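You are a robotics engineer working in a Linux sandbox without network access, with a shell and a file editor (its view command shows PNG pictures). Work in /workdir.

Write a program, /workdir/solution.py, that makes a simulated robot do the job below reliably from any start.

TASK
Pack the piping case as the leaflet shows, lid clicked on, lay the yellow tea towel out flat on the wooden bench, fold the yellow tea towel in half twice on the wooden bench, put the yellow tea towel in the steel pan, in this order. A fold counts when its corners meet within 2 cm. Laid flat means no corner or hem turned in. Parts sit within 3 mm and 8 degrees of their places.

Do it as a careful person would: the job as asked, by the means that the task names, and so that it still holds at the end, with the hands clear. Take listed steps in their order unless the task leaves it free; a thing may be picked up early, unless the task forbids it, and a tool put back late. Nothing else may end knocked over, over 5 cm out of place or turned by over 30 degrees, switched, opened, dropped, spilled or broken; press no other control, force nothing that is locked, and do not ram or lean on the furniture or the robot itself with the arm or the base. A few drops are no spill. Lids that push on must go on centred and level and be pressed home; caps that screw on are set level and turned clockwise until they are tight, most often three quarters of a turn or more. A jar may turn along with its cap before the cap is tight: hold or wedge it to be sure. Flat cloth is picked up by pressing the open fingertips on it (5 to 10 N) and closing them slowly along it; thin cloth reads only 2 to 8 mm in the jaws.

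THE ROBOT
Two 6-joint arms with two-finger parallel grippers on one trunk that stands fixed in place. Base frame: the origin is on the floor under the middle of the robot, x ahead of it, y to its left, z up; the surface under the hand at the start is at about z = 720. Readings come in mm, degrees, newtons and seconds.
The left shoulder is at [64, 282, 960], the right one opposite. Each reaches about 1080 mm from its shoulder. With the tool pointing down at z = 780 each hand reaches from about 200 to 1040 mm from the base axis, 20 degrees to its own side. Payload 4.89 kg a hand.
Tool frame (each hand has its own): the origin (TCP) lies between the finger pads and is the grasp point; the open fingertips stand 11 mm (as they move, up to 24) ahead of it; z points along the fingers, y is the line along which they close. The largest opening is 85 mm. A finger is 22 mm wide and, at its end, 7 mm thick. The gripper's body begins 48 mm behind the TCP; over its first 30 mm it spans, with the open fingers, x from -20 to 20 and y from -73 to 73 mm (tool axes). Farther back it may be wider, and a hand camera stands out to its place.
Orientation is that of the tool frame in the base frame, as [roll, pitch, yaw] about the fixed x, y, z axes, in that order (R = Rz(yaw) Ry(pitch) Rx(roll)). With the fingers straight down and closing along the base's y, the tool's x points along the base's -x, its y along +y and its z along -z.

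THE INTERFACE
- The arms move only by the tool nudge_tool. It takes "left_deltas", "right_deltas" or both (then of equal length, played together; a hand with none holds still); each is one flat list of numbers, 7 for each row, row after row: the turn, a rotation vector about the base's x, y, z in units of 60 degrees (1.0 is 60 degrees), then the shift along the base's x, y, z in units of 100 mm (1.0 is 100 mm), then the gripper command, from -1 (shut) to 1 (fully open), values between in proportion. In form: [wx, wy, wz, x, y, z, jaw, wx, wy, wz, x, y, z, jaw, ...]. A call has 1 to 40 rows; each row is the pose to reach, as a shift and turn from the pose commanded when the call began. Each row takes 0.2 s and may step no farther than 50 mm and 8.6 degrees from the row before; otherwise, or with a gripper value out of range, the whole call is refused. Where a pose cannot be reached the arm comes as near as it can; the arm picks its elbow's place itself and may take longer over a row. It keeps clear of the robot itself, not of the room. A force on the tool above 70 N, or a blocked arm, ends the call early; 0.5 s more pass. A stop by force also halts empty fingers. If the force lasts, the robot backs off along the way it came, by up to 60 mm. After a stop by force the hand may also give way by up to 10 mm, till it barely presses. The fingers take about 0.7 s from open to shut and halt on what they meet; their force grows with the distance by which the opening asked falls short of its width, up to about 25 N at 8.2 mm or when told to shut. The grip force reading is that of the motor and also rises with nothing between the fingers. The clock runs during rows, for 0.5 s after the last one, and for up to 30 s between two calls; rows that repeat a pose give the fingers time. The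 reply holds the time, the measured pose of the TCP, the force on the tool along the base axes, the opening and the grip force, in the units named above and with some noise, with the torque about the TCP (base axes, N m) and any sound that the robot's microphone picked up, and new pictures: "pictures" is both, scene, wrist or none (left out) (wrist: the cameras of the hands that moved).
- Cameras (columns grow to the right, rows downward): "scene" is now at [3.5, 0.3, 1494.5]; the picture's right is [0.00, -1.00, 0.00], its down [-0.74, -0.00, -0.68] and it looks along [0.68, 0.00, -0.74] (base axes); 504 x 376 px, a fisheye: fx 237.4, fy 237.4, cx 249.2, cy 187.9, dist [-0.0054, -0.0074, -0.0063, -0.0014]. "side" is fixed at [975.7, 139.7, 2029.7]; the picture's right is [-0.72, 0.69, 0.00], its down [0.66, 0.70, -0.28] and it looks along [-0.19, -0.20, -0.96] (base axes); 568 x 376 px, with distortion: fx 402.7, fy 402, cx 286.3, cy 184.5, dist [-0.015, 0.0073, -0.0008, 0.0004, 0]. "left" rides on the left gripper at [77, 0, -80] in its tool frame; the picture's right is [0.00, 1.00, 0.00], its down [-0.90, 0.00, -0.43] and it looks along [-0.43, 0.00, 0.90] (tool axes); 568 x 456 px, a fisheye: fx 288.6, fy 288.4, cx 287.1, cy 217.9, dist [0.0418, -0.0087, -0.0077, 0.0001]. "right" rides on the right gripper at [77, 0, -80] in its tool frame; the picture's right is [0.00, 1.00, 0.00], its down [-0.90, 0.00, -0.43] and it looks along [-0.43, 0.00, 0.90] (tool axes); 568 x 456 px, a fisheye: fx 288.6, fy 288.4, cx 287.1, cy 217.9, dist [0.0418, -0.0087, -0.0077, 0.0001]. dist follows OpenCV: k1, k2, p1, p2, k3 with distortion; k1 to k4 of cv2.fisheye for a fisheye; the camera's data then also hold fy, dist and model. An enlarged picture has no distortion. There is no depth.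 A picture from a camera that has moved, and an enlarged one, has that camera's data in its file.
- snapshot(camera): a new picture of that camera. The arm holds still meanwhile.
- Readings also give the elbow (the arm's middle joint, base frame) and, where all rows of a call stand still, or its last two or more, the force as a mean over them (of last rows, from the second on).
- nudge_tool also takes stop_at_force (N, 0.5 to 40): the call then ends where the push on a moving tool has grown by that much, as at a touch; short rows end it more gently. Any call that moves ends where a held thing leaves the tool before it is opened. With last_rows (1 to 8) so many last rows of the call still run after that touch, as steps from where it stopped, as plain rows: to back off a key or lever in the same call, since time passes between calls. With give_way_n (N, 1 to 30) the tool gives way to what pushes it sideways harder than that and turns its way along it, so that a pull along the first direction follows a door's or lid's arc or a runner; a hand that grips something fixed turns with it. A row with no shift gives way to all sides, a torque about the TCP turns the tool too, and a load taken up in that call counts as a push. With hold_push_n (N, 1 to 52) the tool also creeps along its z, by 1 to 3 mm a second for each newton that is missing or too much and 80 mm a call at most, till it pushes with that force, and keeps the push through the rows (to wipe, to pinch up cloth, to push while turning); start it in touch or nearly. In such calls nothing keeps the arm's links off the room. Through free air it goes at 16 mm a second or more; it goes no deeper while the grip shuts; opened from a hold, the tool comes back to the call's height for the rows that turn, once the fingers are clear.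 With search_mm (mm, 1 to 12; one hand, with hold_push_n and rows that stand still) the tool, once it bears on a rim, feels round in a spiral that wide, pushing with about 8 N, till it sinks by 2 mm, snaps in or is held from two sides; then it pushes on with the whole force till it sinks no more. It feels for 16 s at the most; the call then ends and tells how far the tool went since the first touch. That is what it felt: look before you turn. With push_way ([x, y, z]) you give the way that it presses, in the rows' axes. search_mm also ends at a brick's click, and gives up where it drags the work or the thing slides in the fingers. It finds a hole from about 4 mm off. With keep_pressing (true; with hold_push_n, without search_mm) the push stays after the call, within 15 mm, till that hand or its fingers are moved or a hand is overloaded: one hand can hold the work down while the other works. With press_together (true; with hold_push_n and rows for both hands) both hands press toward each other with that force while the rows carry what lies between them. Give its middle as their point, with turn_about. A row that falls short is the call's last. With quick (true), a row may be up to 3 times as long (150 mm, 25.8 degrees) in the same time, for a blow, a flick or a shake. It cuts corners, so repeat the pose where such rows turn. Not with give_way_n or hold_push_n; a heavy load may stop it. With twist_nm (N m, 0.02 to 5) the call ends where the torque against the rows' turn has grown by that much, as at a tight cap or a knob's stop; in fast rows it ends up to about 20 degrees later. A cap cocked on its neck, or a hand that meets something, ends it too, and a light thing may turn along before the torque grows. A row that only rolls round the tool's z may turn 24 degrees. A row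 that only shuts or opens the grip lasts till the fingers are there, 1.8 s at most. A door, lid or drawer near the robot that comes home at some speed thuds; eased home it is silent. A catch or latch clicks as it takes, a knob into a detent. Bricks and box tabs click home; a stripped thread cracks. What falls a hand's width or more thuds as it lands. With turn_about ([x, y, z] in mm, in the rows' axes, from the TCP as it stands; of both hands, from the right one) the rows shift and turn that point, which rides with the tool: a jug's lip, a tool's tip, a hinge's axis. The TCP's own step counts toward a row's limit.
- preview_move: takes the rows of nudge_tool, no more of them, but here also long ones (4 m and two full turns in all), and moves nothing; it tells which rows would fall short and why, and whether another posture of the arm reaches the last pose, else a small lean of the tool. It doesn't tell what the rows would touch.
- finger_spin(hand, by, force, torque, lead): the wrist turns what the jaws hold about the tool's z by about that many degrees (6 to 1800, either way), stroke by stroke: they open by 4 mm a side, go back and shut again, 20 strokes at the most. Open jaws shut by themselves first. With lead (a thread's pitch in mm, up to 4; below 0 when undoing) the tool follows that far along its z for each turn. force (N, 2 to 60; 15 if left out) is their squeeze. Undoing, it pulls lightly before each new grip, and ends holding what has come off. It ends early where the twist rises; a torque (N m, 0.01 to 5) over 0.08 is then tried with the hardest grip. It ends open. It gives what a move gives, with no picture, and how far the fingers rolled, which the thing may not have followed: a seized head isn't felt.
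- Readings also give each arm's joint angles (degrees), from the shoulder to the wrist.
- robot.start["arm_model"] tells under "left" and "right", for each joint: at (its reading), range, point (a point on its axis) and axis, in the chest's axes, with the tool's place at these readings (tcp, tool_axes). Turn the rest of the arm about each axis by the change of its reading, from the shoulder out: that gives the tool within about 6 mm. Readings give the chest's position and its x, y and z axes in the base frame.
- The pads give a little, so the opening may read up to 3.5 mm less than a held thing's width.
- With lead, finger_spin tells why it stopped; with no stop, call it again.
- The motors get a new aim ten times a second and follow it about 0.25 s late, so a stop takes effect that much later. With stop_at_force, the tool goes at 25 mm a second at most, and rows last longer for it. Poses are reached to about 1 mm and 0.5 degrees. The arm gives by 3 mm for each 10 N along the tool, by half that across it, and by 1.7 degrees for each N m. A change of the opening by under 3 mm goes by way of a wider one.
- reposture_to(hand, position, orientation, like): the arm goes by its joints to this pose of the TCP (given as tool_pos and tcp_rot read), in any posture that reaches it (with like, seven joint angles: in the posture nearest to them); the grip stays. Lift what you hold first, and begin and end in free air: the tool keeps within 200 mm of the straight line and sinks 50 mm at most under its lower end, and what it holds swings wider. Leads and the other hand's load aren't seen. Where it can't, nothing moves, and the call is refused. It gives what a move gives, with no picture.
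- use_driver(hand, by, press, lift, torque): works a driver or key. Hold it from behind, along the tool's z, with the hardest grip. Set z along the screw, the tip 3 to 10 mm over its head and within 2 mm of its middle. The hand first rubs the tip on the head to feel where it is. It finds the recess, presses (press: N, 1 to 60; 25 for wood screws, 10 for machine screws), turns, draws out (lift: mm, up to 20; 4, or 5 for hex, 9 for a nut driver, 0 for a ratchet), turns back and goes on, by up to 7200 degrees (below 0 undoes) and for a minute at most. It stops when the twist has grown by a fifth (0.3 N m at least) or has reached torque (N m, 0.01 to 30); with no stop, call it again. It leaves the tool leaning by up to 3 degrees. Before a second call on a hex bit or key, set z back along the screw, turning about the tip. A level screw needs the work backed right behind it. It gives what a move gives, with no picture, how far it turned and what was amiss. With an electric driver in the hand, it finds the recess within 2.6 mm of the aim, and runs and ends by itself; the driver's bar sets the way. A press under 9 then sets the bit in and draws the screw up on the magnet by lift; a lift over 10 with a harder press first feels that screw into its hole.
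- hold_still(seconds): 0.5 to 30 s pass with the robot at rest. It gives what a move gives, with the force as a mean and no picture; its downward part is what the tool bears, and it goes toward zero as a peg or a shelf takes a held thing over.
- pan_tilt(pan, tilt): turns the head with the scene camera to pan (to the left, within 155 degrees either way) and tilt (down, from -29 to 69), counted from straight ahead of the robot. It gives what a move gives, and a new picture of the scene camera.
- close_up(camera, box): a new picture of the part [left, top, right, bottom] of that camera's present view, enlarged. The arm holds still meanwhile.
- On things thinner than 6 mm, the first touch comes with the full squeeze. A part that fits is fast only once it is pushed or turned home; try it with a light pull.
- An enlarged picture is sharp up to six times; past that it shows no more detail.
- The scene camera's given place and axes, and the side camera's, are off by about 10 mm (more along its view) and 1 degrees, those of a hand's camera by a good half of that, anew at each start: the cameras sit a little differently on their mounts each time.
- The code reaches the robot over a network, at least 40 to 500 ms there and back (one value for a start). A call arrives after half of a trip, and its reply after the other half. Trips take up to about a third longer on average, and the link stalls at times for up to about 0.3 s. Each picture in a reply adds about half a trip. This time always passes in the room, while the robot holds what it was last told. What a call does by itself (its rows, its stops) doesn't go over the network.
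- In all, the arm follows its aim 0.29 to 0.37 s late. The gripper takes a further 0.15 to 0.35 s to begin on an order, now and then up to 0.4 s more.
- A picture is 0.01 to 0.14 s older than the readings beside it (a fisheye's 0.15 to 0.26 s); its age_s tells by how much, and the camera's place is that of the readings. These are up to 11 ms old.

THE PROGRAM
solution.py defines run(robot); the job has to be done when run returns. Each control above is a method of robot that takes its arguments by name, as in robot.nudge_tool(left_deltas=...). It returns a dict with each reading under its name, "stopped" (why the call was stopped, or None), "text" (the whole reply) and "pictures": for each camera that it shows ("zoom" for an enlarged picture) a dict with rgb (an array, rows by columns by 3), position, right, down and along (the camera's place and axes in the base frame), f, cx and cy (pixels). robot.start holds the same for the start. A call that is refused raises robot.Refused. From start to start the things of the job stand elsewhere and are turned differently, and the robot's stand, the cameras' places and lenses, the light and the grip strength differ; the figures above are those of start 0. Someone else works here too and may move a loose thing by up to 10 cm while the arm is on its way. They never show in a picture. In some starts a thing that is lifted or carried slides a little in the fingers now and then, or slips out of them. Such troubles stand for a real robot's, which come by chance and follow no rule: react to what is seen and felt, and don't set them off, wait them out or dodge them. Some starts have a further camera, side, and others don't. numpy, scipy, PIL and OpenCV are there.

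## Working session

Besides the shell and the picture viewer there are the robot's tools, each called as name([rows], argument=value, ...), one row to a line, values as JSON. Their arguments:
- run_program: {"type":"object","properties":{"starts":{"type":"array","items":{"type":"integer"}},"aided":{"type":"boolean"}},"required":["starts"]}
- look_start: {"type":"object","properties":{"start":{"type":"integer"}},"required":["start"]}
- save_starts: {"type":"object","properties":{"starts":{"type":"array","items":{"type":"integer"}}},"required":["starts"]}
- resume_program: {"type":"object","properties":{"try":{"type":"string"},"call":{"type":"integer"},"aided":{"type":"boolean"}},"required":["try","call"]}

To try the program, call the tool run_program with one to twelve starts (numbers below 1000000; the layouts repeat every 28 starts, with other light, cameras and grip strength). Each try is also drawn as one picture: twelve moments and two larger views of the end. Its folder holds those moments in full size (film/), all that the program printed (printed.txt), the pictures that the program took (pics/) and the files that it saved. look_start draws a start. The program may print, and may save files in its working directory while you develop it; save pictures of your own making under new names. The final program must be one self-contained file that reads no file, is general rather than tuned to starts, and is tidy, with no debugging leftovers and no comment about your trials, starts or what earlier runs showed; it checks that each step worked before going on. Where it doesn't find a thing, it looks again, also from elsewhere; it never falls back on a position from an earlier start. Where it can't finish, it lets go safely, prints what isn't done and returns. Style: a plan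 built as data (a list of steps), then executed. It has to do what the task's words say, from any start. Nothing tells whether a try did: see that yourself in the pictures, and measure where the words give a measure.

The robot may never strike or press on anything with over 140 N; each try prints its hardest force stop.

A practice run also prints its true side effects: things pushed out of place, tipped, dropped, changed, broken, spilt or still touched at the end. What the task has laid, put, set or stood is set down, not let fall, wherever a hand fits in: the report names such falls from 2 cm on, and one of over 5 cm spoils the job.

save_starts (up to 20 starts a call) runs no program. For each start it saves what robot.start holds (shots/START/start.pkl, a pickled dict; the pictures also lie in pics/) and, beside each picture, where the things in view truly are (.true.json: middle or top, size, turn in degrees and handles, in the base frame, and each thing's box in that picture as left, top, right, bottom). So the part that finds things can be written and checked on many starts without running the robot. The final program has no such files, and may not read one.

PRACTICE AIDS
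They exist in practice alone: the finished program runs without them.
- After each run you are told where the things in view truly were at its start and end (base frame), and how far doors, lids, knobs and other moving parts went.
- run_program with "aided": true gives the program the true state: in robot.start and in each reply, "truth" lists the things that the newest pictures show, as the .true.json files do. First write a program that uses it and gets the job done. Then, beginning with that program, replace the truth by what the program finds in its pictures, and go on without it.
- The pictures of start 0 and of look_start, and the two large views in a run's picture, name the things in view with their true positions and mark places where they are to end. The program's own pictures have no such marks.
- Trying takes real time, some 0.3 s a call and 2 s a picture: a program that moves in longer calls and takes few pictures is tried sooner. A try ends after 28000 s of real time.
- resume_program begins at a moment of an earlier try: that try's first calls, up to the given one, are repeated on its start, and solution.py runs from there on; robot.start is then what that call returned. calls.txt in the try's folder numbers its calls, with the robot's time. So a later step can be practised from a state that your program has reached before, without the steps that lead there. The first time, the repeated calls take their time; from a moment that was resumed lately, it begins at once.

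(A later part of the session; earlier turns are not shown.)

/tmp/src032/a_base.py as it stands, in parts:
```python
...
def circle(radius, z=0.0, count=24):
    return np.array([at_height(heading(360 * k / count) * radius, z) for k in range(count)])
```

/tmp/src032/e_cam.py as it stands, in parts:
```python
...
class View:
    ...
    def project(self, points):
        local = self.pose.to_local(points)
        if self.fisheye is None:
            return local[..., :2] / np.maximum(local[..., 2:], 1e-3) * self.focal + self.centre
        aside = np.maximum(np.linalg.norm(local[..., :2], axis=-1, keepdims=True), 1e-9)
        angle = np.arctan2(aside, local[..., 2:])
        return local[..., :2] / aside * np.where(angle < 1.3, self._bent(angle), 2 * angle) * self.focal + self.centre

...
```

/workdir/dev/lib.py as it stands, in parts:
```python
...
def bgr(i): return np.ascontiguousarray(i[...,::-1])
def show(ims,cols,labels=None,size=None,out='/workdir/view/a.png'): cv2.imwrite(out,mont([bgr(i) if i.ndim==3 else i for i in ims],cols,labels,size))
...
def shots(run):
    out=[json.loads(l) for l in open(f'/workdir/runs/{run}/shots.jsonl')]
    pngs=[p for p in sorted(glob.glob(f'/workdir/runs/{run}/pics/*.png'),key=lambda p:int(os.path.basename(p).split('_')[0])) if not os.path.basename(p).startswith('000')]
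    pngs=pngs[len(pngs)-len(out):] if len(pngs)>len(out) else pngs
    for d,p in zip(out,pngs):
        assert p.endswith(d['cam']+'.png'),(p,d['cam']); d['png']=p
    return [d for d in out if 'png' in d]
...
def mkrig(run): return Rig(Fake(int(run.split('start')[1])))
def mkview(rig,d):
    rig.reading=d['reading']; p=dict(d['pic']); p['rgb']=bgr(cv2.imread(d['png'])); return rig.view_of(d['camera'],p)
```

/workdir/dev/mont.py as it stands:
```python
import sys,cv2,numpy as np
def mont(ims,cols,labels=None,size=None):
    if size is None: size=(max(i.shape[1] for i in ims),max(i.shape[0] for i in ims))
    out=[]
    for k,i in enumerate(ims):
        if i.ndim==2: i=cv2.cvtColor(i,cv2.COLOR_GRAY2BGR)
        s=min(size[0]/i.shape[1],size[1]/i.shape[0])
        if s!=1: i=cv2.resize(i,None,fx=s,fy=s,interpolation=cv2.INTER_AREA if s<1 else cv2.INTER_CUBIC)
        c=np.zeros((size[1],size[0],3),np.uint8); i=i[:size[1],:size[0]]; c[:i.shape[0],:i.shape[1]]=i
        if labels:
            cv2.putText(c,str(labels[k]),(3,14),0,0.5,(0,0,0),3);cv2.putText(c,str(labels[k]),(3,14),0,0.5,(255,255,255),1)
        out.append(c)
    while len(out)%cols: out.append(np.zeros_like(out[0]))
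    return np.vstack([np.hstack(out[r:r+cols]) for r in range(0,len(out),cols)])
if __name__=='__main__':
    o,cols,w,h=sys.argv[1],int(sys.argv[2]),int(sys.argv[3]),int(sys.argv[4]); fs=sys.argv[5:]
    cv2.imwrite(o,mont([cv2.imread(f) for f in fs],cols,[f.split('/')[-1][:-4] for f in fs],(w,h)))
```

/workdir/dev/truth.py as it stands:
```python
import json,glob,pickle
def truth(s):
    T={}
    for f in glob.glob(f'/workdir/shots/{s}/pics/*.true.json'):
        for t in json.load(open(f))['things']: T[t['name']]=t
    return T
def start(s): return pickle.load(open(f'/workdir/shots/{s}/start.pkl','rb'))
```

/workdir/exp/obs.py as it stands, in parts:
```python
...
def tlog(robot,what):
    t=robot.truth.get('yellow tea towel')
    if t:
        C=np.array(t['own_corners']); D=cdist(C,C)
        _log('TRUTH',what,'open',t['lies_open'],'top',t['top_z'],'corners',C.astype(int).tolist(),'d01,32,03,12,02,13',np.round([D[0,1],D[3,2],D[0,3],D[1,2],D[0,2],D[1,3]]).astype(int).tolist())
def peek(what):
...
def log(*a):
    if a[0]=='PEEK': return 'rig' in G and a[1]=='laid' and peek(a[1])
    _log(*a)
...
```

```bash
cd /workdir && for n in 196 199 204 169 184; do echo "## $n"; awk '/===== fold the towel in half again/{g=1} /===== lay/{g=0} g' runs/032_start$n/log.txt | grep "SCHEME\|PINCH\|PROBE\|TRUTH\|tips\|snaps" | sed 's/d01,32,03,12,02,13//; s/^\(#[0-9]*\).*snaps \([a-z]*\).*/\1 \2/' | cut -c1-235; done
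```

```text
## 196
SCHEME 149 {'left': ([725, -71, 721], 0), 'right': ([559, -71, 721], -180)} [22. 32.] 0 edge 9.0 150 {'l': [10, 12, 12, 12, 12, 12, 24, 24, 49, 49, 49, 49, 49], 'r': [10, 12, 12, 12, 12, 12, 12, 24, 49, 49, 49, 49, 49]}
#399 left
#400 left
#405 left
PROBE left off 0 open 64.0 F 22.0 step 6 tilt 10 w 6.6 z [727. 723. 721. 721.] moved [45. 64. 46. 37.]
  PINCH right 0 5.2 25.6 0 22.0
#413 left
#414 right
TRUTH laid open 0.25 top 761.0 corners [[517, 79, 722], [495, 63, 724], [497, 63, 722], [500, 56, 721]]  [27, 8, 29, 3, 26, 9]
  tips [[628, 23, 744], [627, -130, 743]]
#420 right
TRUTH watch open 0.28 top 741.0 corners [[516, 79, 723], [494, 63, 724], [496, 63, 722], [499, 56, 721]]  [27, 8, 29, 3, 26, 9]
SCHEME 150 {'left': ([725, -72, 721], 0), 'right': ([560, -72, 721], -180)} [22. 32.] 0 edge 9.0 149 {'l': [10, 12, 12, 12, 12, 12, 24, 24, 49, 49, 49, 49, 49], 'r': [10, 12, 12, 12, 12, 12, 12, 24, 49, 49, 49, 49, 49]}
#574 left
#575 left
#582 left
PROBE left off 0 open 64.0 F 22.0 step 6 tilt 10 w 3.2 z [725. 723. 721. 721.] moved [64. 41. 31. 39.]
  PINCH right 0 2.8 36.8 0 22.0
#592 left
#593 right
TRUTH laid open 0.25 top 759.0 corners [[551, 85, 721], [499, 71, 721], [499, 73, 723], [504, 69, 724]]  [54, 6, 50, 3, 53, 6]
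  tips [[630, 22, 742], [628, -129, 742]]
#599 right
TRUTH watch open 0.27 top 758.0 corners [[551, 85, 721], [499, 71, 721], [498, 73, 723], [505, 69, 724]]  [54, 8, 49, 3, 54, 7]
#601 right
SCHEME 10 {'right': ([523, 54, 722], 173)} [  98. -407.] 46  12.0 0 {'r': [0, 0, 0, 0, 0, 0, 0, 0, 0, 0, 0, 0, 0]}
#603 right
#609 right
TRUTH gather open 0.25 top 803.0 corners [[544, 79, 721], [495, 28, 771], [493, 24, 779], [503, 26, 787]]  [87, 13, 94, 9, 95, 18]
  tips [[516, 15, 774]]
## 199
SCHEME 158 {'right': ([730, -3, 721], 0), 'left': ([565, -3, 721], 180)} [21.  8.] 0 edge 9.0 149 {'l': [10, 12, 12, 12, 12, 12, 12, 24, 49, 49, 49, 49, 49], 'r': [10, 12, 12, 12, 12, 12, 24, 24, 49, 49, 49, 49, 49]}
#350 right
#351 right
#358 right
PROBE right off 0 open 64.0 F 15.0 step 6 tilt 10 w 4.7 z [727. 724. 721. 721.] moved [27. 37. 27. 38.]
  PINCH left 0 5.0 28.4 0 15.0
#366 left
#367 right
TRUTH laid open 0.25 top 758.0 corners [[550, -134, 721], [545, -132, 722], [544, -130, 723], [551, -128, 728]]  [5, 9, 9, 2, 7, 9]
  tips [[678, 58, 743], [679, -92, 743]]
#373 right
TRUTH watch open 0.26 top 748.0 corners [[550, -134, 721], [545, -132, 722], [543, -130, 723], [551, -128, 728]]  [5, 10, 9, 3, 8, 9]
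#375 right
SCHEME 10 {'right': ([570, -107, 722], 180)} [ 279. -361.] 146  12.0 0 {'r': [0, 0, 0, 0, 0, 0, 0, 0, 0, 0, 0, 0, 0, 0]}
#377 right
#383 right
TRUTH gather open 0.22 top 797.0 corners [[550, -77, 772], [545, -77, 774], [543, -77, 778], [551, -78, 780]]  [5, 8, 8, 4, 9, 9]
  tips [[569, -67, 774]]
#385 right
TRUTH overpan open 0.13 top 989.0 corners [[685, -427, 760], [735, -354, 746], [806, -365, 968], [806, -370, 970]]  [90, 5, 249, 233, 248, 236]
SCHEME 11 {} [ 273. -382.] 143  12.0 0 {'r': [0, 0, 0, 0, 0, 0, 0, 0, 0, 0, 0]}
#388 right
TRUTH inpan open 0.22 top 788.0 corners [[630, -420, 742], [723, -319, 728], [633, -261, 739], [633, -266, 741]]  [138, 5, 154, 108, 159, 105]
  tips [[390, 588, 1106], [636, -284, 733]]
#392 right
TRUTH watch open 0.24 top 788.0 corners [[630, -420, 742], [724, -319, 728], [607, -266, 725], [598, -275, 735]]  [139, 16, 149, 128, 157, 134]
SCHEME 159 {'right': ([755, -9, 721], -1), 'left': ([591, -7, 721], 179)} [21. -0.] 0 edge 9.0 148 {'l': [10, 12, 12, 12, 12, 12, 12, 24, 49, 49, 49, 49, 49], 'r': [10, 12, 12, 12, 12, 12, 24, 24, 49, 49, 49, 49, 49]}
#559 right
#560 right
#565 right
PROBE right off 0 open 64.0 F 15.0 step 6 tilt 10 w 8.8 z [723. 722. 721. 721.] moved [38. 32. 36. 30.]
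  PINCH left 0 6.0 15.2 0 15.0
#579 left
#580 right
TRUTH laid open 0.25 top 761.0 corners [[560, -146, 724], [541, -131, 721], [542, -132, 723], [545, -138, 727]]  [24, 8, 17, 2, 23, 10]
  tips [[678, 49, 743], [678, -98, 743]]
#586 right
TRUTH watch open 0.27 top 745.0 corners [[559, -146, 724], [541, -131, 721], [542, -132, 723], [544, -138, 727]]  [24, 7, 17, 2, 22, 10]
#588 right
SCHEME 10 {'right': ([568, -119, 722], -177)} [ 288. -359.] 148  12.0 0 {'r': [0, 0, 0, 0, 0, 0, 0, 0, 0, 0, 0, 0, 0]}
#590 right
#596 right
TRUTH gather open 0.22 top 821.0 corners [[556, -83, 778], [540, -88, 796], [541, -87, 804], [552, -90, 821]]  [25, 20, 44, 8, 30, 28]
  tips [[565, -80, 775]]
#598 right
TRUTH overpan open 0.09 top 1022.0 corners [[815, -376, 978], [813, -361, 997], [815, -361, 1004], [818, -373, 1022]]  [24, 22, 44, 7, 30, 28]
SCHEME 11 {} [ 283. -375.] 148  12.0 0 {'r': [0, 0, 0, 0, 0, 0, 0, 0, 0, 0, 0]}
#601 right
TRUTH inpan open 0.22 top 781.0 corners [[623, -275, 737], [620, -260, 756], [623, -260, 763], [625, -272, 781]]  [24, 22, 44, 8, 30, 28]
  tips [[391, 589, 1107], [625, -285, 734]]
## 204
SCHEME 208 {'right': ([797, -67, 721], 0), 'left': ([630, -67, 721], 180)} [22. 24.] 0 edge 9.0 151 {'l': [10, 12, 12, 12, 12, 12, 12, 24, 49, 49, 49, 40, 57], 'r': [20, 24, 24, 24, 24, 24, 36, 36, 52, 52, 52, 52, 52]}
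#436 right
#437 right
#444 right
PROBE right off 0 open 64.0 F 22.0 step 6 tilt 20 w 4.1 z [727. 723. 721. 721.] moved [53. 59. 44. 57.]
  PINCH left 0 5.4 25.8 0 22.0
#452 left
#453 right
TRUTH laid open 0.25 top 763.0 corners [[629, -169, 721], [651, -172, 730], [653, -187, 721], [634, -177, 721]]  [24, 21, 9, 18, 30, 20]
  tips [[762, 15, 743], [762, -135, 742]]
#459 right
TRUTH watch open 0.28 top 746.0 corners [[629, -169, 721], [649, -172, 729], [653, -187, 721], [634, -177, 721]]  [22, 21, 9, 17, 30, 18]
## 169
SCHEME 131 {'left': ([814, 43, 721], 75), 'right': ([771, -119, 721], -105)} [ 21. -24.] 0 edge 9.0 151 {'l': [0, 0, 12, 12, 12, 24, 52, 52, 52, 57, 57], 'r': [0, 0, 0, 0, 12, 24, 48, 48, 49, 52, 52]}
#428 left
#429 left
#436 left
PROBE left off 0 open 64.0 F 15.0 step 6 tilt 0 w 3.5 z [723. 723. 721. 721.] moved [33. 36. 33. 33.]
  PINCH right 0 4.7 6.7 0 15.0
#450 left
#451 right
TRUTH laid open 0.31 top 763.0 corners [[611, 50, 723], [539, -87, 678], [543, -79, 671], [613, 52, 721]]  [161, 157, 3, 11, 155, 163]
  tips [[732, 17, 746], [732, -146, 745]]
#457 right
TRUTH watch open 0.33 top 750.0 corners [[610, 49, 723], [540, -87, 677], [544, -79, 671], [611, 52, 721]]  [160, 155, 4, 11, 153, 162]
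## 184
SCHEME 203 {'right': ([788, -44, 721], 0), 'left': ([621, -42, 721], 180)} [22.  8.] 0 edge 9.0 151 {'l': [10, 12, 12, 12, 12, 12, 12, 24, 49, 49, 49, 52, 57], 'r': [10, 12, 12, 12, 12, 12, 24, 36, 52, 52, 52, 52, 52]}
#372 right
#373 right
#378 right
PROBE right off 0 open 64.0 F 22.0 step 6 tilt 10 w 9.3 z [724. 723. 721. 721.] moved [43. 37. 37. 36.]
  PINCH left 0 4.5 27.3 0 22.0
#388 left
#389 right
TRUTH laid open 0.24 top 763.0 corners [[627, -102, 724], [638, -108, 727], [632, -110, 721], [628, -107, 723]]  [13, 5, 5, 9, 10, 11]
  tips [[763, 65, 745], [762, -87, 746]]
#395 right
TRUTH watch open 0.27 top 738.0 corners [[625, -102, 725], [633, -108, 727], [631, -110, 721], [626, -107, 724]]  [10, 7, 5, 7, 11, 8]
#397 right
SCHEME 9 {'right': ([652, -93, 722], 176)} [ 243. -227.] -64  12.0 0 {'r': [0, 0, 0, 0, 0, 0, 0, 0, 0, 0, 0, 0, 0]}
#399 right
#405 right
TRUTH gather open 0.22 top 799.0 corners [[628, -62, 790], [637, -61, 789], [636, -56, 772], [630, -56, 774]]  [9, 6, 17, 18, 21, 17]
  tips [[654, -53, 774]]
#407 right
TRUTH overpan open 0.09 top 1004.0 corners [[810, -285, 998], [812, -281, 993], [810, -284, 973], [808, -288, 975]]  [7, 5, 23, 20, 25, 20]
#409 right
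TRUTH inpan open 0.23 top 764.0 corners [[911, -485, 757], [913, -480, 753], [912, -483, 732], [909, -488, 735]]  [7, 7, 22, 21, 25, 20]
  tips [[390, 590, 1104], [915, -465, 736]]
#413 right
TRUTH watch open 0.26 top 746.0 corners [[947, -502, 731], [952, -497, 733], [950, -499, 725], [948, -505, 726]]  [7, 6, 6, 8, 7, 11]
```

```bash
cd /workdir && python - <<'EOF'
import sys; sys.argv=['x']
exec(open('/workdir/dev/lib.py').read())
ims=[];lab=[]
for n,ns in ((196,(582,599,405,420)),(199,(565,586,383,385)),(169,(436,450,451,457)),(204,(444,459)),(172,())):
    S={d['n']:d for d in shots(f'032_start{n}')}
    for k in ns: ims.append(bgr(cv2.imread(S[k]['png']))); lab.append(f'{n} #{k}')
show(ims,4,lab,size=(480,385))
EOF
```

```text
(no output)
```

View /workdir/view/a.png

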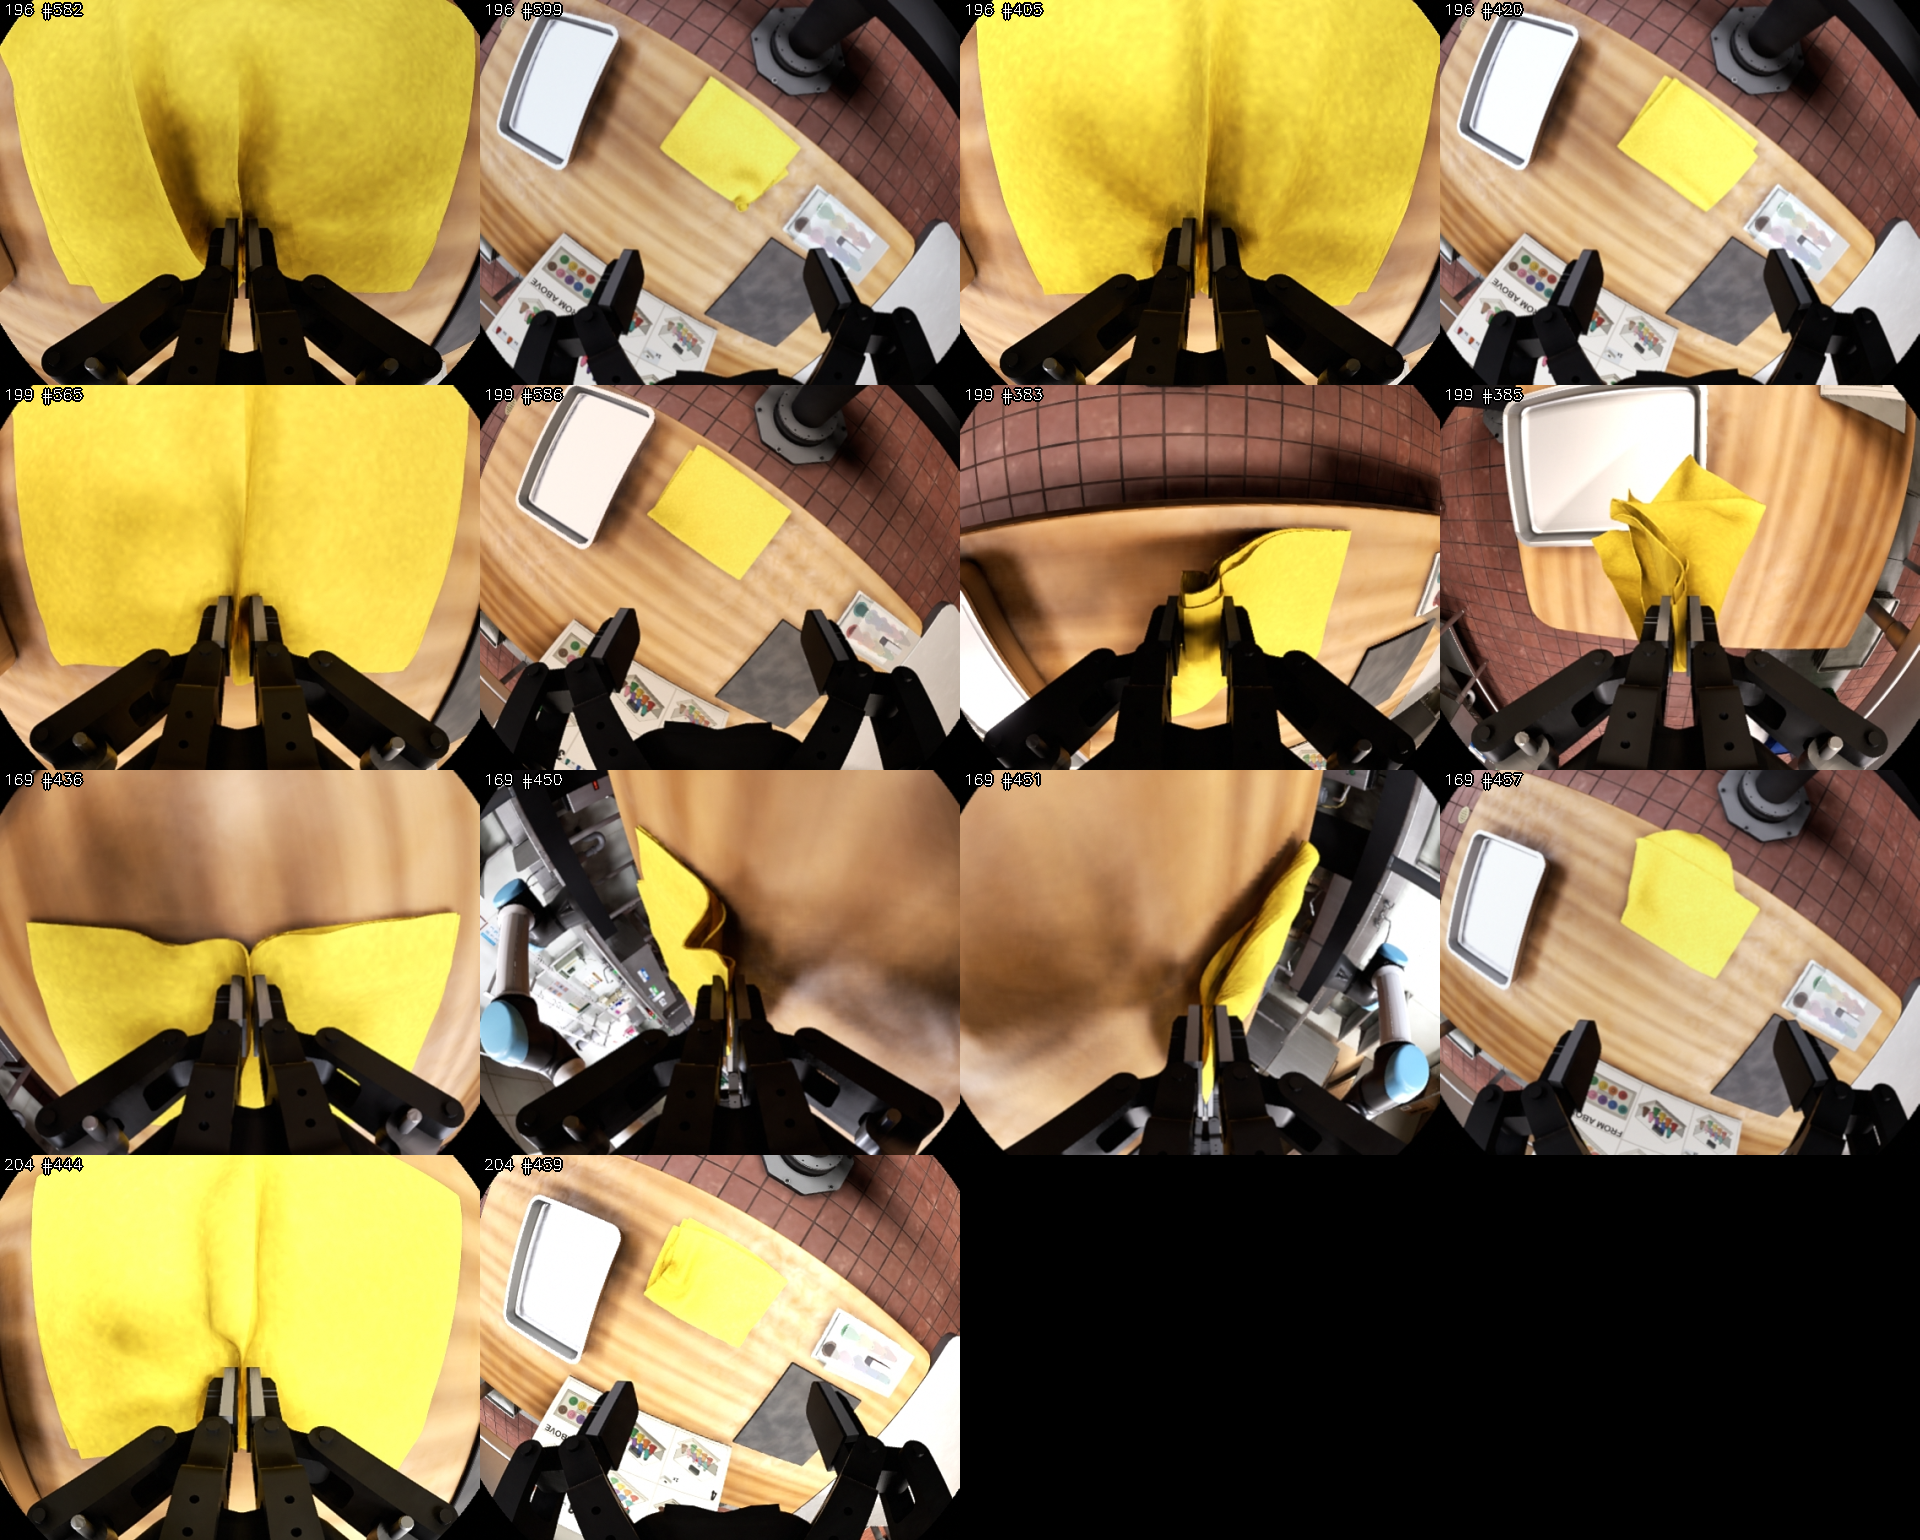

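```bash
cd /workdir && tail -22 runs/032_start205/log.txt | cut -c1-170; for n in 179 183; do echo "#### $n"; grep -v "casefit\|  box\|inhand\|  short\|lidfit" runs/032_start$n/log.txt | awk '/put the (teal|green) tip/{f=1} f' | grep -v "^#" | grep -v "seated\|incase\|  plan\|shift" | sed 's/d01.*//' | cut -c1-200 | head -48; done; tail -12 runs/032_start179/log.txt | cut -c1-150
```

```text
#18 t38 r46 nudge  l13 [352.6, 553.1, 956.2] F[-0.6, -0.3, 0.7] w85.1 g0.1 
#19 t0 r48 snaps left  taken:
#20 t42 r51 nudge  l13 [359.7, 613.2, 877.7] F[-0.1, -0.7, -0.6] w85.1 g0.0 
#21 t0 r52 snaps left  taken:
#22 t46 r55 nudge  l12 [389.2, 590.7, 1129.2] F[0.2, 0.2, -0.5] w85.1 g0.1 
#23 t54 r61 nudge  r36 [345.8, 516.2, 918.7] F[-0.2, 0.1, -0.1] w85.4 g0.0 
#24 t0 r63 snaps right  taken:
  box (215.0, 275.0, 40.0) 0.84 white
  box (194.0, 106.0, 57.0) 0.98 white
  box (220.0, 240.0, 8.0) 0.7 dark_grey
===== put the brown tip on its peg
PLAN brown left 4 [ 0.  0. -1.] None None
MISSED Blocked('the right hand has no clear way back')
#25 t75 r120 nudge  l3 [389.0, 590.5, 1129.6] F[-0.09, 0.21, 0.11] w85.1 g0.2 
#26 t76 r121 nudge  l1 [389.0, 590.5, 1129.6] F[0.21, -0.12, 0.01] w85.1 g0.0 
  box (215.0, 275.0, 40.0) 0.0 pale
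  box (194.0, 106.0, 57.0) 0.0 pale
  box (215.0, 275.0, 40.0) 0.0 pale
  box (194.0, 106.0, 57.0) 0.0 pale
  box (215.0, 275.0, 40.0) 0.0 pale
  box (194.0, 106.0, 57.0) 0.0 pale
FAILED Failed('the towel is not in sight')
#### 179
===== put the teal tip on its peg
TRUTH watch open 0.29 top 788.0 corners [[729, -58, 721], [646, -151, 721], [735, -236, 721], [865, -39, 721]] 
CORNERS [([879, -68], 9, 3.3), ([639, -52], 166, 8.0), ([678, -210], -142, 4.2), ([742, -234], -79, 5.9), ([702, -4], 95, 6.8), ([832, -196], -58, 5.0), ([646, -149], -168, 5.8)]
SCHEME 19 {'right': ([843, -74, 721], 9)} [ 216. -170.] -120  300.0 0 {'r': [0, 0, 12, 12, 12, 0, 0, 0, 0, 0, 0, 0, 0, 0, 0]}
  PINCH right 0 20.5 33.3 0 7.0
TROUBLE Missed('the fingers do not get hold of the towel')
TRUTH watch open 0.15 top 1095.0 corners [[916, -253, 821], [781, -282, 721], [1007, -261, 782], [932, -263, 1012]] 
CORNERS [([745, -145], 140, 2.4), ([741, -240], -165, 2.5)]
SCHEME 67 {'right': ([773, -169, 721], 140)} [ 325. -106.] 180  300.0 0 {'r': [0, 24, 48, 24, 12, 12, 0, 0, 0, 0, 0, 0]}
  PINCH right 0 20.9 35.8 0 7.0
TROUBLE Missed('the fingers do not get hold of the towel')
TRUTH watch open 0.14 top 1081.0 corners [[926, -500, 797], [889, -426, 721], [970, -547, 765], [910, -503, 1045]] 
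CORNERS [([812, -246], 86, 5.2), ([865, -330], 111, 4.0), ([828, -477], -170, 3.0)]
SCHEME 111 {'right': ([994, -473, 721], 0)} [ 369. -450.] -150  300.0 0 {'r': [10, 24, 48, 36, 36, 36, 24, 24, 24, 24, 12, 0, 0, 0, 0, 0]}
  PINCH right 0 21.3 31.7 0 7.0
TROUBLE Missed('the fingers do not get hold of the towel')
TRUTH watch open 0.13 top 1099.0 corners [[846, -767, 803], [891, -790, 664], [897, -740, 774], [875, -767, 1054]] 
CORNERS [([826, -688], 102, 2.5)]
MISSED Unreachable('the towel is not within reach')
TRUTH watch open 0.16 top 1075.0 corners [[808, -737, 765], [859, -614, 721], [868, -808, 772], [845, -731, 1039]] 
CORNERS [([772, -748], 120, 5.1), ([968, -591], 61, 3.1), ([856, -617], 140, 2.7), ([1020, -650], 38, 4.4)]
SCHEME 74 {'right': ([950, -623, 721], 61)} [ 312. -476.] 150  300.0 0 {'r': [0, 24, 48, 36, 24, 24, 12, 12, 0, 0, 0, 0, 0, 0]}
  PINCH right 0 19.7 26.4 0 7.0
TROUBLE Missed('the fingers do not get hold of the towel')
TRUTH watch open 0.15 top 1108.0 corners [[727, -797, 801], [768, -714, 721], [822, -848, 788], [780, -784, 1072]] 
CORNERS [([777, -675], 118, 3.3), ([820, -683], 54, 4.2), ([748, -755], -170, 4.7)]
SCHEME 105 {'right': ([794, -708, 721], 118)} [ 189. -505.] 150  300.0 0 {'r': [0, 12, 24, 12, 0, 0, 0, 0, 0, 0, 0, 0]}
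  PINCH right 0 19.3 32.6 0 7.0
TROUBLE Missed('the fingers do not get hold of the towel')
TRUTH watch open 0.15 top 1113.0 corners [[648, -828, 808], [691, -826, 681], [737, -825, 790], [703, -813, 1077]] 
CORNERS [([773, -737], 50, 2.6), ([647, -769], 163, 4.6), ([667, -740], 113, 5.4)]
MISSED Unreachable('the towel is not within reach')
TRUTH watch open 0.15 top 1077.0 corners [[814, -734, 762], [891, -662, 724], [915, -774, 766], [862, -738, 1039]] 
CORNERS [([1154, -741], 123, 2.9), ([824, -668], 125, 4.4), ([885, -635], 98, 3.6)]
SCHEME 73 {'right': ([890, -672, 721], 98)} [ 348. -490.] 150  300.0 0 {'r': [0, 24, 48, 36, 24, 24, 12, 12, 12, 12, 12, 12]}
  PINCH right 0 18.6 32.9 0 7.0
TROUBLE Missed('the fingers do not get hold of the towel')
TRUTH watch open 0.11 top 1091.0 corners [[885, -847, 812], [884, -779, 763], [933, -749, 832], [853, -781, 1057]] 
CORNERS []
MISSED Unreachable('the towel is not within reach')
TIMEUP
#### 183
===== put the teal tip on its peg
PLAN teal left 10 [ 0.  0. -1.] None None
===== put the green tip on its peg
TRUTH watch open 0.26 top 791.0 corners [[720, 100, 722], [669, 11, 742], [715, -3, 746], [849, 156, 721]] 
CORNERS [([858, 174], 34, 4.1), ([639, 67], -164, 9.0), ([886, 54], -21, 8.0), ([735, -43], -100, 6.5), ([657, 32], 47, 8.2), ([672, 130], 122, 7.9), ([685, -10], -127, 10.0)]
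SCHEME 23 {'left': ([797, 134, 721], 34)} [175. 257.] 120  300.0 0 {'l': [0, 12, 24, 12, 12, 0, 0, 0, 0, 0, 0, 0, 0, 0]}
  PINCH left 0 23.4 23.0 0 7.0
TROUBLE Missed('the fingers do not get hold of the towel')
TRUTH watch open 0.27 top 790.0 corners [[720, 100, 721], [669, 13, 743], [716, -1, 747], [843, 173, 721]] 
CORNERS [([864, 165], 28, 5.1), ([637, 67], -164, 8.1), ([884, 64], -10, 6.3), ([735, -43], -97, 6.9), ([657, 32], 48, 8.1), ([684, -9], -127, 9.1), ([689, 148], 115, 6.9)]
SCHEME 19 {'left': ([673, 77, 721], -164)} [58. 60.] 180  300.0 0 {'l': [0, 12, 24, 12, 0, 0, 0, 0, 0, 0, 0, 0]}
  PINCH left 0 8.2 21.1 0 7.0
  PINCH left 1 6.9 15.4 -1 7.0
  PINCH left 2 6.6 16.0 -2 7.0
SCHEME 41 {} [286. -48.] 180  20.0 0 {'l': [0, 0, 0, 12, 24, 24, 12, 0, 0, 0, 0, 0]}
TRUTH watch open 0.25 top 778.0 corners [[566, -24, 742], [608, -71, 721], [641, 15, 721], [738, 29, 721]] 
MISSED Missed('the green tip is not in sight')
TRUTH watch open 0.25 top 778.0 corners [[566, -24, 742], [608, -71, 721], [641, 15, 721], [738, 29, 721]] 
CORNERS [([479, -7], 145, 5.0), ([725, -115], -48, 1.7), ([724, 59], 51, 4.2), ([508, -76], -116, 6.0)]
SCHEME 0 {'right': ([509, -29, 721], 145)} [ 149. -273.] -90  300.0 0 {'r': [0, 0, 0, 0, 0, 0, 0, 0, 0, 0, 0, 0, 0, 0, 0]}
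  PINCH right 0 13.2 20.0 0 7.0
  PINCH right 1 7.6 22.7 -1 7.0
  PINCH right 2 5.0 22.4 -2 7.0
SCHEME 35 {} [134. -72.] 0  20.0 0 {'r': [0, 0, 0, 0, 0, 0, 0, 0, 0, 0, 0, 0, 0, 0]}
TRUTH watch open 0.27 top 763.0 corners [[813, -68, 722], [702, -31, 721], [659, -14, 723], [675, -105, 722]] 
MISSED Missed('the green tip is not in sight')
TRUTH watch open 0.27 top 763.0 corners [[813, -68, 722], [702, -31, 721], [659, -14, 723], [675, -105, 722]] 
CORNERS [([907, -56], 14, 2.6), ([556, -66], 171, 1.8), ([607, -138], -110, 1.8), ([827, -11], 41, 3.9)]
SCHEME 18 {'right': ([872, -65, 721], 14)} [ 129. -274.] -120  300.0 0 {'r': [0, 0, 12, 12, 0, 0, 0, 0, 0, 0, 0, 0, 0, 0, 0]}
  PINCH right 0 3.7 22.8 0 7.0
  PINCH right 1 4.3 23.2 -1 7.0
  PINCH right 2 4.0 19.1 -2 7.0
SCHEME 0 {} [134. -72.] 0  20.0 0 {'r': [0, 0, 0, 0, 0, 0, 0, 0, 0, 0, 0, 0, 0, 0, 0]}
TRUTH watch open 0.31 top 770.0 corners [[802, -29, 721], [712, -36, 721], [503, -9, 721], [606, -94, 721]] 
MISSED Missed('the green tip is not in sight')
TRUTH watch open 0.31 top 770.0 corners [[802, -29, 721], [712, -36, 721], [503, -9, 721], [606, -94, 721]] 
CORNERS [([493, -1], -178, 4.2), ([891, -52], -12, 6.2), ([553, 33], 85, 3.3), ([552, -68], -127, 2.9), ([619, -123], -114, 6.3), ([687, 34], 104, 3.1)]
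SCHEME 14 {'right': ([534, 0, 721], -178)} [  99. -248.] -120  300.0 0 {'r': [0, 0, 12, 0, 0, 0, 0, 0, 0, 0, 0, 0, 0]}
  PINCH right 0 3.5 23.4 0 7.0
  PINCH right 1 3.5 23.4 -1 7.0
  PINCH right 2 2.7 22.7 -2 7.0
SCHEME 31 {} [286. -72.] 180  20.0 0 {'r': [0, 0, 0, 0, 12, 24, 24, 12, 0, 0, 0, 0, 0]}
TRUTH watch open 0.25 top 793.0 corners [[778, -116, 721], [737, -45, 769], [455, -40, 729], [796, -74, 748]] 
MISSED Missed('the green tip is not in sight')
TRUTH watch open 0.25 top 793.0 corners [[778, -116, 721], [737, -45, 769], [455, -40, 729], [796, -74, 748]] 
CORNERS [([452, -38], 163, 3.6), ([831, -152], -36, 2.7), ([728, -143], -104, 5.0)]
SCHEME 8 {'right': ([526, -60, 721], 163)} [  86. -278.] -120  300.0 0 {'r': [0, 0, 12, 0, 0, 0, 0, 0, 0, 0, 0, 0, 0]}
  PINCH right 0 3.6 22.5 0 7.0
  box (194.0, 106.0, 57.0) 0.93 white
#452 t946 r3189 nudge  l10 [566.3, 159.8, 859.8] F[-0.4, -0.3, 0.7] w85.3 g0.1 
#453 t0 r3192 snaps left  taken:
#454 t948 r3200 nudge  l2 [565.7, 162.1, 859.2] F[-0.2, -0.1, -0.6] w85.3 g0.1 
#455 t0 r3203 snaps left  taken:
#456 t956 r3241 nudge  l15 [389.9, 588.9, 1130.2] F[0.2, 0.6, 0.1] w85.3 g0.1 
#457 t960 r3269 nudge  r15 [638.7, -482.4, 1049.7] F[-0.2, -1.1, -0.7] w85.4 g0.0 
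#458 t0 r3273 snaps right  taken:
#459 t963 r3293 nudge  r9 [877.7, -480.5, 1049.9] F[0.6, -0.1, -0.3] w85.4 g0.0 
#460 t0 r3296 snaps right  taken:
#461 t967 r3315 nudge  r12 [834.7, -94.7, 1051.0] F[0.1, -0.4, -0.7] w85.4 g0.0 
TIMEUP
```

```bash
cd /workdir && grep -n "MISSED" -B4 runs/032_start142/log.txt | cut -c1-150 | sed -n 1,22p; grep -n "snaps" runs/032_start142/log.txt | sed -n 14,50p | cut -d: -f2 | cut -d' ' -f1,5 | tr '\n' ' '
```

```text
74-#59 t136 r208 nudge  r25 [597.6, -291.2, 789.1] F[-0.1, -0.2, 0.0] w24.0 g39.7 
75-#60 t0 r214 snaps right  taken:
76-  inhand ([-0.0, 0.4, -0.0, 0.0], 0.39) ([1.2, -1.3, -2.9, 1.1], 0.43) ([1.2, -1.4, -2.9, -0.6], 0.24)
77-#61 t138 r217 nudge  r4 [597.5, -288.0, 752.5] F[0.2, 0.2, -0.4] w0.0 g30.5 stopped in row 4 (right hand): the held thing left the tool;
78:MISSED Dropped('stopped in row 4 (right hand): the held thing left the tool; the commanded pose is now the measured one')
--
189-#155 t0 r735 snaps right  taken:
190-TRUTH watch open 0.33 top 779.0 corners [[604, -363, 761], [562, -270, 726], [594, -441, 721], [602, -603, 736]] d01,32,03,12,02,13 [108, 163, 241
191-#156 t364 r737 nudge  r9 [664.7, -335.0, 828.0] F[0.7, -0.6, 0.5] w85.2 g0.1 
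192-#157 t0 r739 snaps right  taken:
193:MISSED Missed('the pink tip is not where it was')
--
289-#236 t0 r1138 snaps right  taken:
290-TRUTH watch open 0.27 top 786.0 corners [[634, -401, 721], [528, -462, 727], [615, -395, 721], [885, -388, 721]] d01,32,03,12,02,13 [122, 270, 251
291-#237 t556 r1141 nudge  r9 [697.0, -419.8, 826.0] F[0.5, -0.7, 0.1] w85.3 g0.0 
292-#238 t0 r1142 snaps right  taken:
293:MISSED Missed('the pink tip is not where it was')
--
405-#332 t0 r1708 snaps right  taken:
406-#333 t784 r1709 nudge  r2 [806.8, -416.6, 1070.6] F[0.1, -0.6, -0.3] w85.4 g0.1 
407-#334 t0 r1710 snaps right  taken:
408-TRUTH watch open 0.34 top 777.0 corners [[694, -449, 721], [530, -390, 727], [580, -394, 728], [888, -409, 721]] d01,32,03,12,02,13 [174, 308, 198
#32 right #38 right #40 right #46 right #49 left #52 right #58 right #60 right #65 right #67 right #69 right #71 right #73 right #75 right #77 right #79 right #81 right #83 right #85 right #87 right #89 right #91 right #93 right #96 left #99 right #101 right #103 right #105 right #108 left #110 left #113 right #115 right #117 right #119 right #148 left #155 right #157 right 
```

```bash
cd /workdir && python - <<'EOF'
import sys,re; sys.argv=['x']
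exec(open('/workdir/dev/lib.py').read())
ims=[];lab=[]
def after(n,pat,k):
    L=open(f'runs/032_start{n}/log.txt').read().split('\n'); out=[]
    for i,l in enumerate(L):
        if re.search(pat,l):
            m=next((re.match(r'#(\d+)',q) for q in L[i:] if 'snaps' in q),None)
            if m and int(m[1]) not in out: out.append(int(m[1]))
    return out[:k]
for n,ns in ((142,[65,148,157,238]),(179,after(179,'PINCH',2)),(183,after(183,'PINCH',6))):
    S={d['n']:d for d in shots(f'032_start{n}')}
    for k in ns:
        d=S[k]; im=bgr(cv2.imread(d['png'])); rig=mkrig(f'032_start{n}'); v=mkview(rig,d); c={142:'pink',179:'teal',183:'green'}[n]
        t=next((x for kk,x in d['truth'].items() if c in kk),None)
        if t: cv2.circle(im,tuple(np.int32(v.project(np.array([t['centre']],float))[0]).tolist()),22,(255,0,0),1); print(n,k,t['centre'])
        ims.append(im); lab.append(f'{n} #{k}')
show(ims,4,lab,size=(480,385))
EOF
```

```text
142 65 [606.0, -340.0, 730.0]
142 148 [606.0, -340.0, 730.0]
142 157 [612.0, -340.0, 730.0]
142 238 [684.0, -422.0, 732.0]
179 204 [885.0, -298.0, 1068.0]
183 342 [591.0, -245.0, 1136.0]
183 438 [711.0, -100.0, 735.0]
183 533 [676.0, -89.0, 732.0]
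183 617 [676.0, -89.0, 732.0]
```

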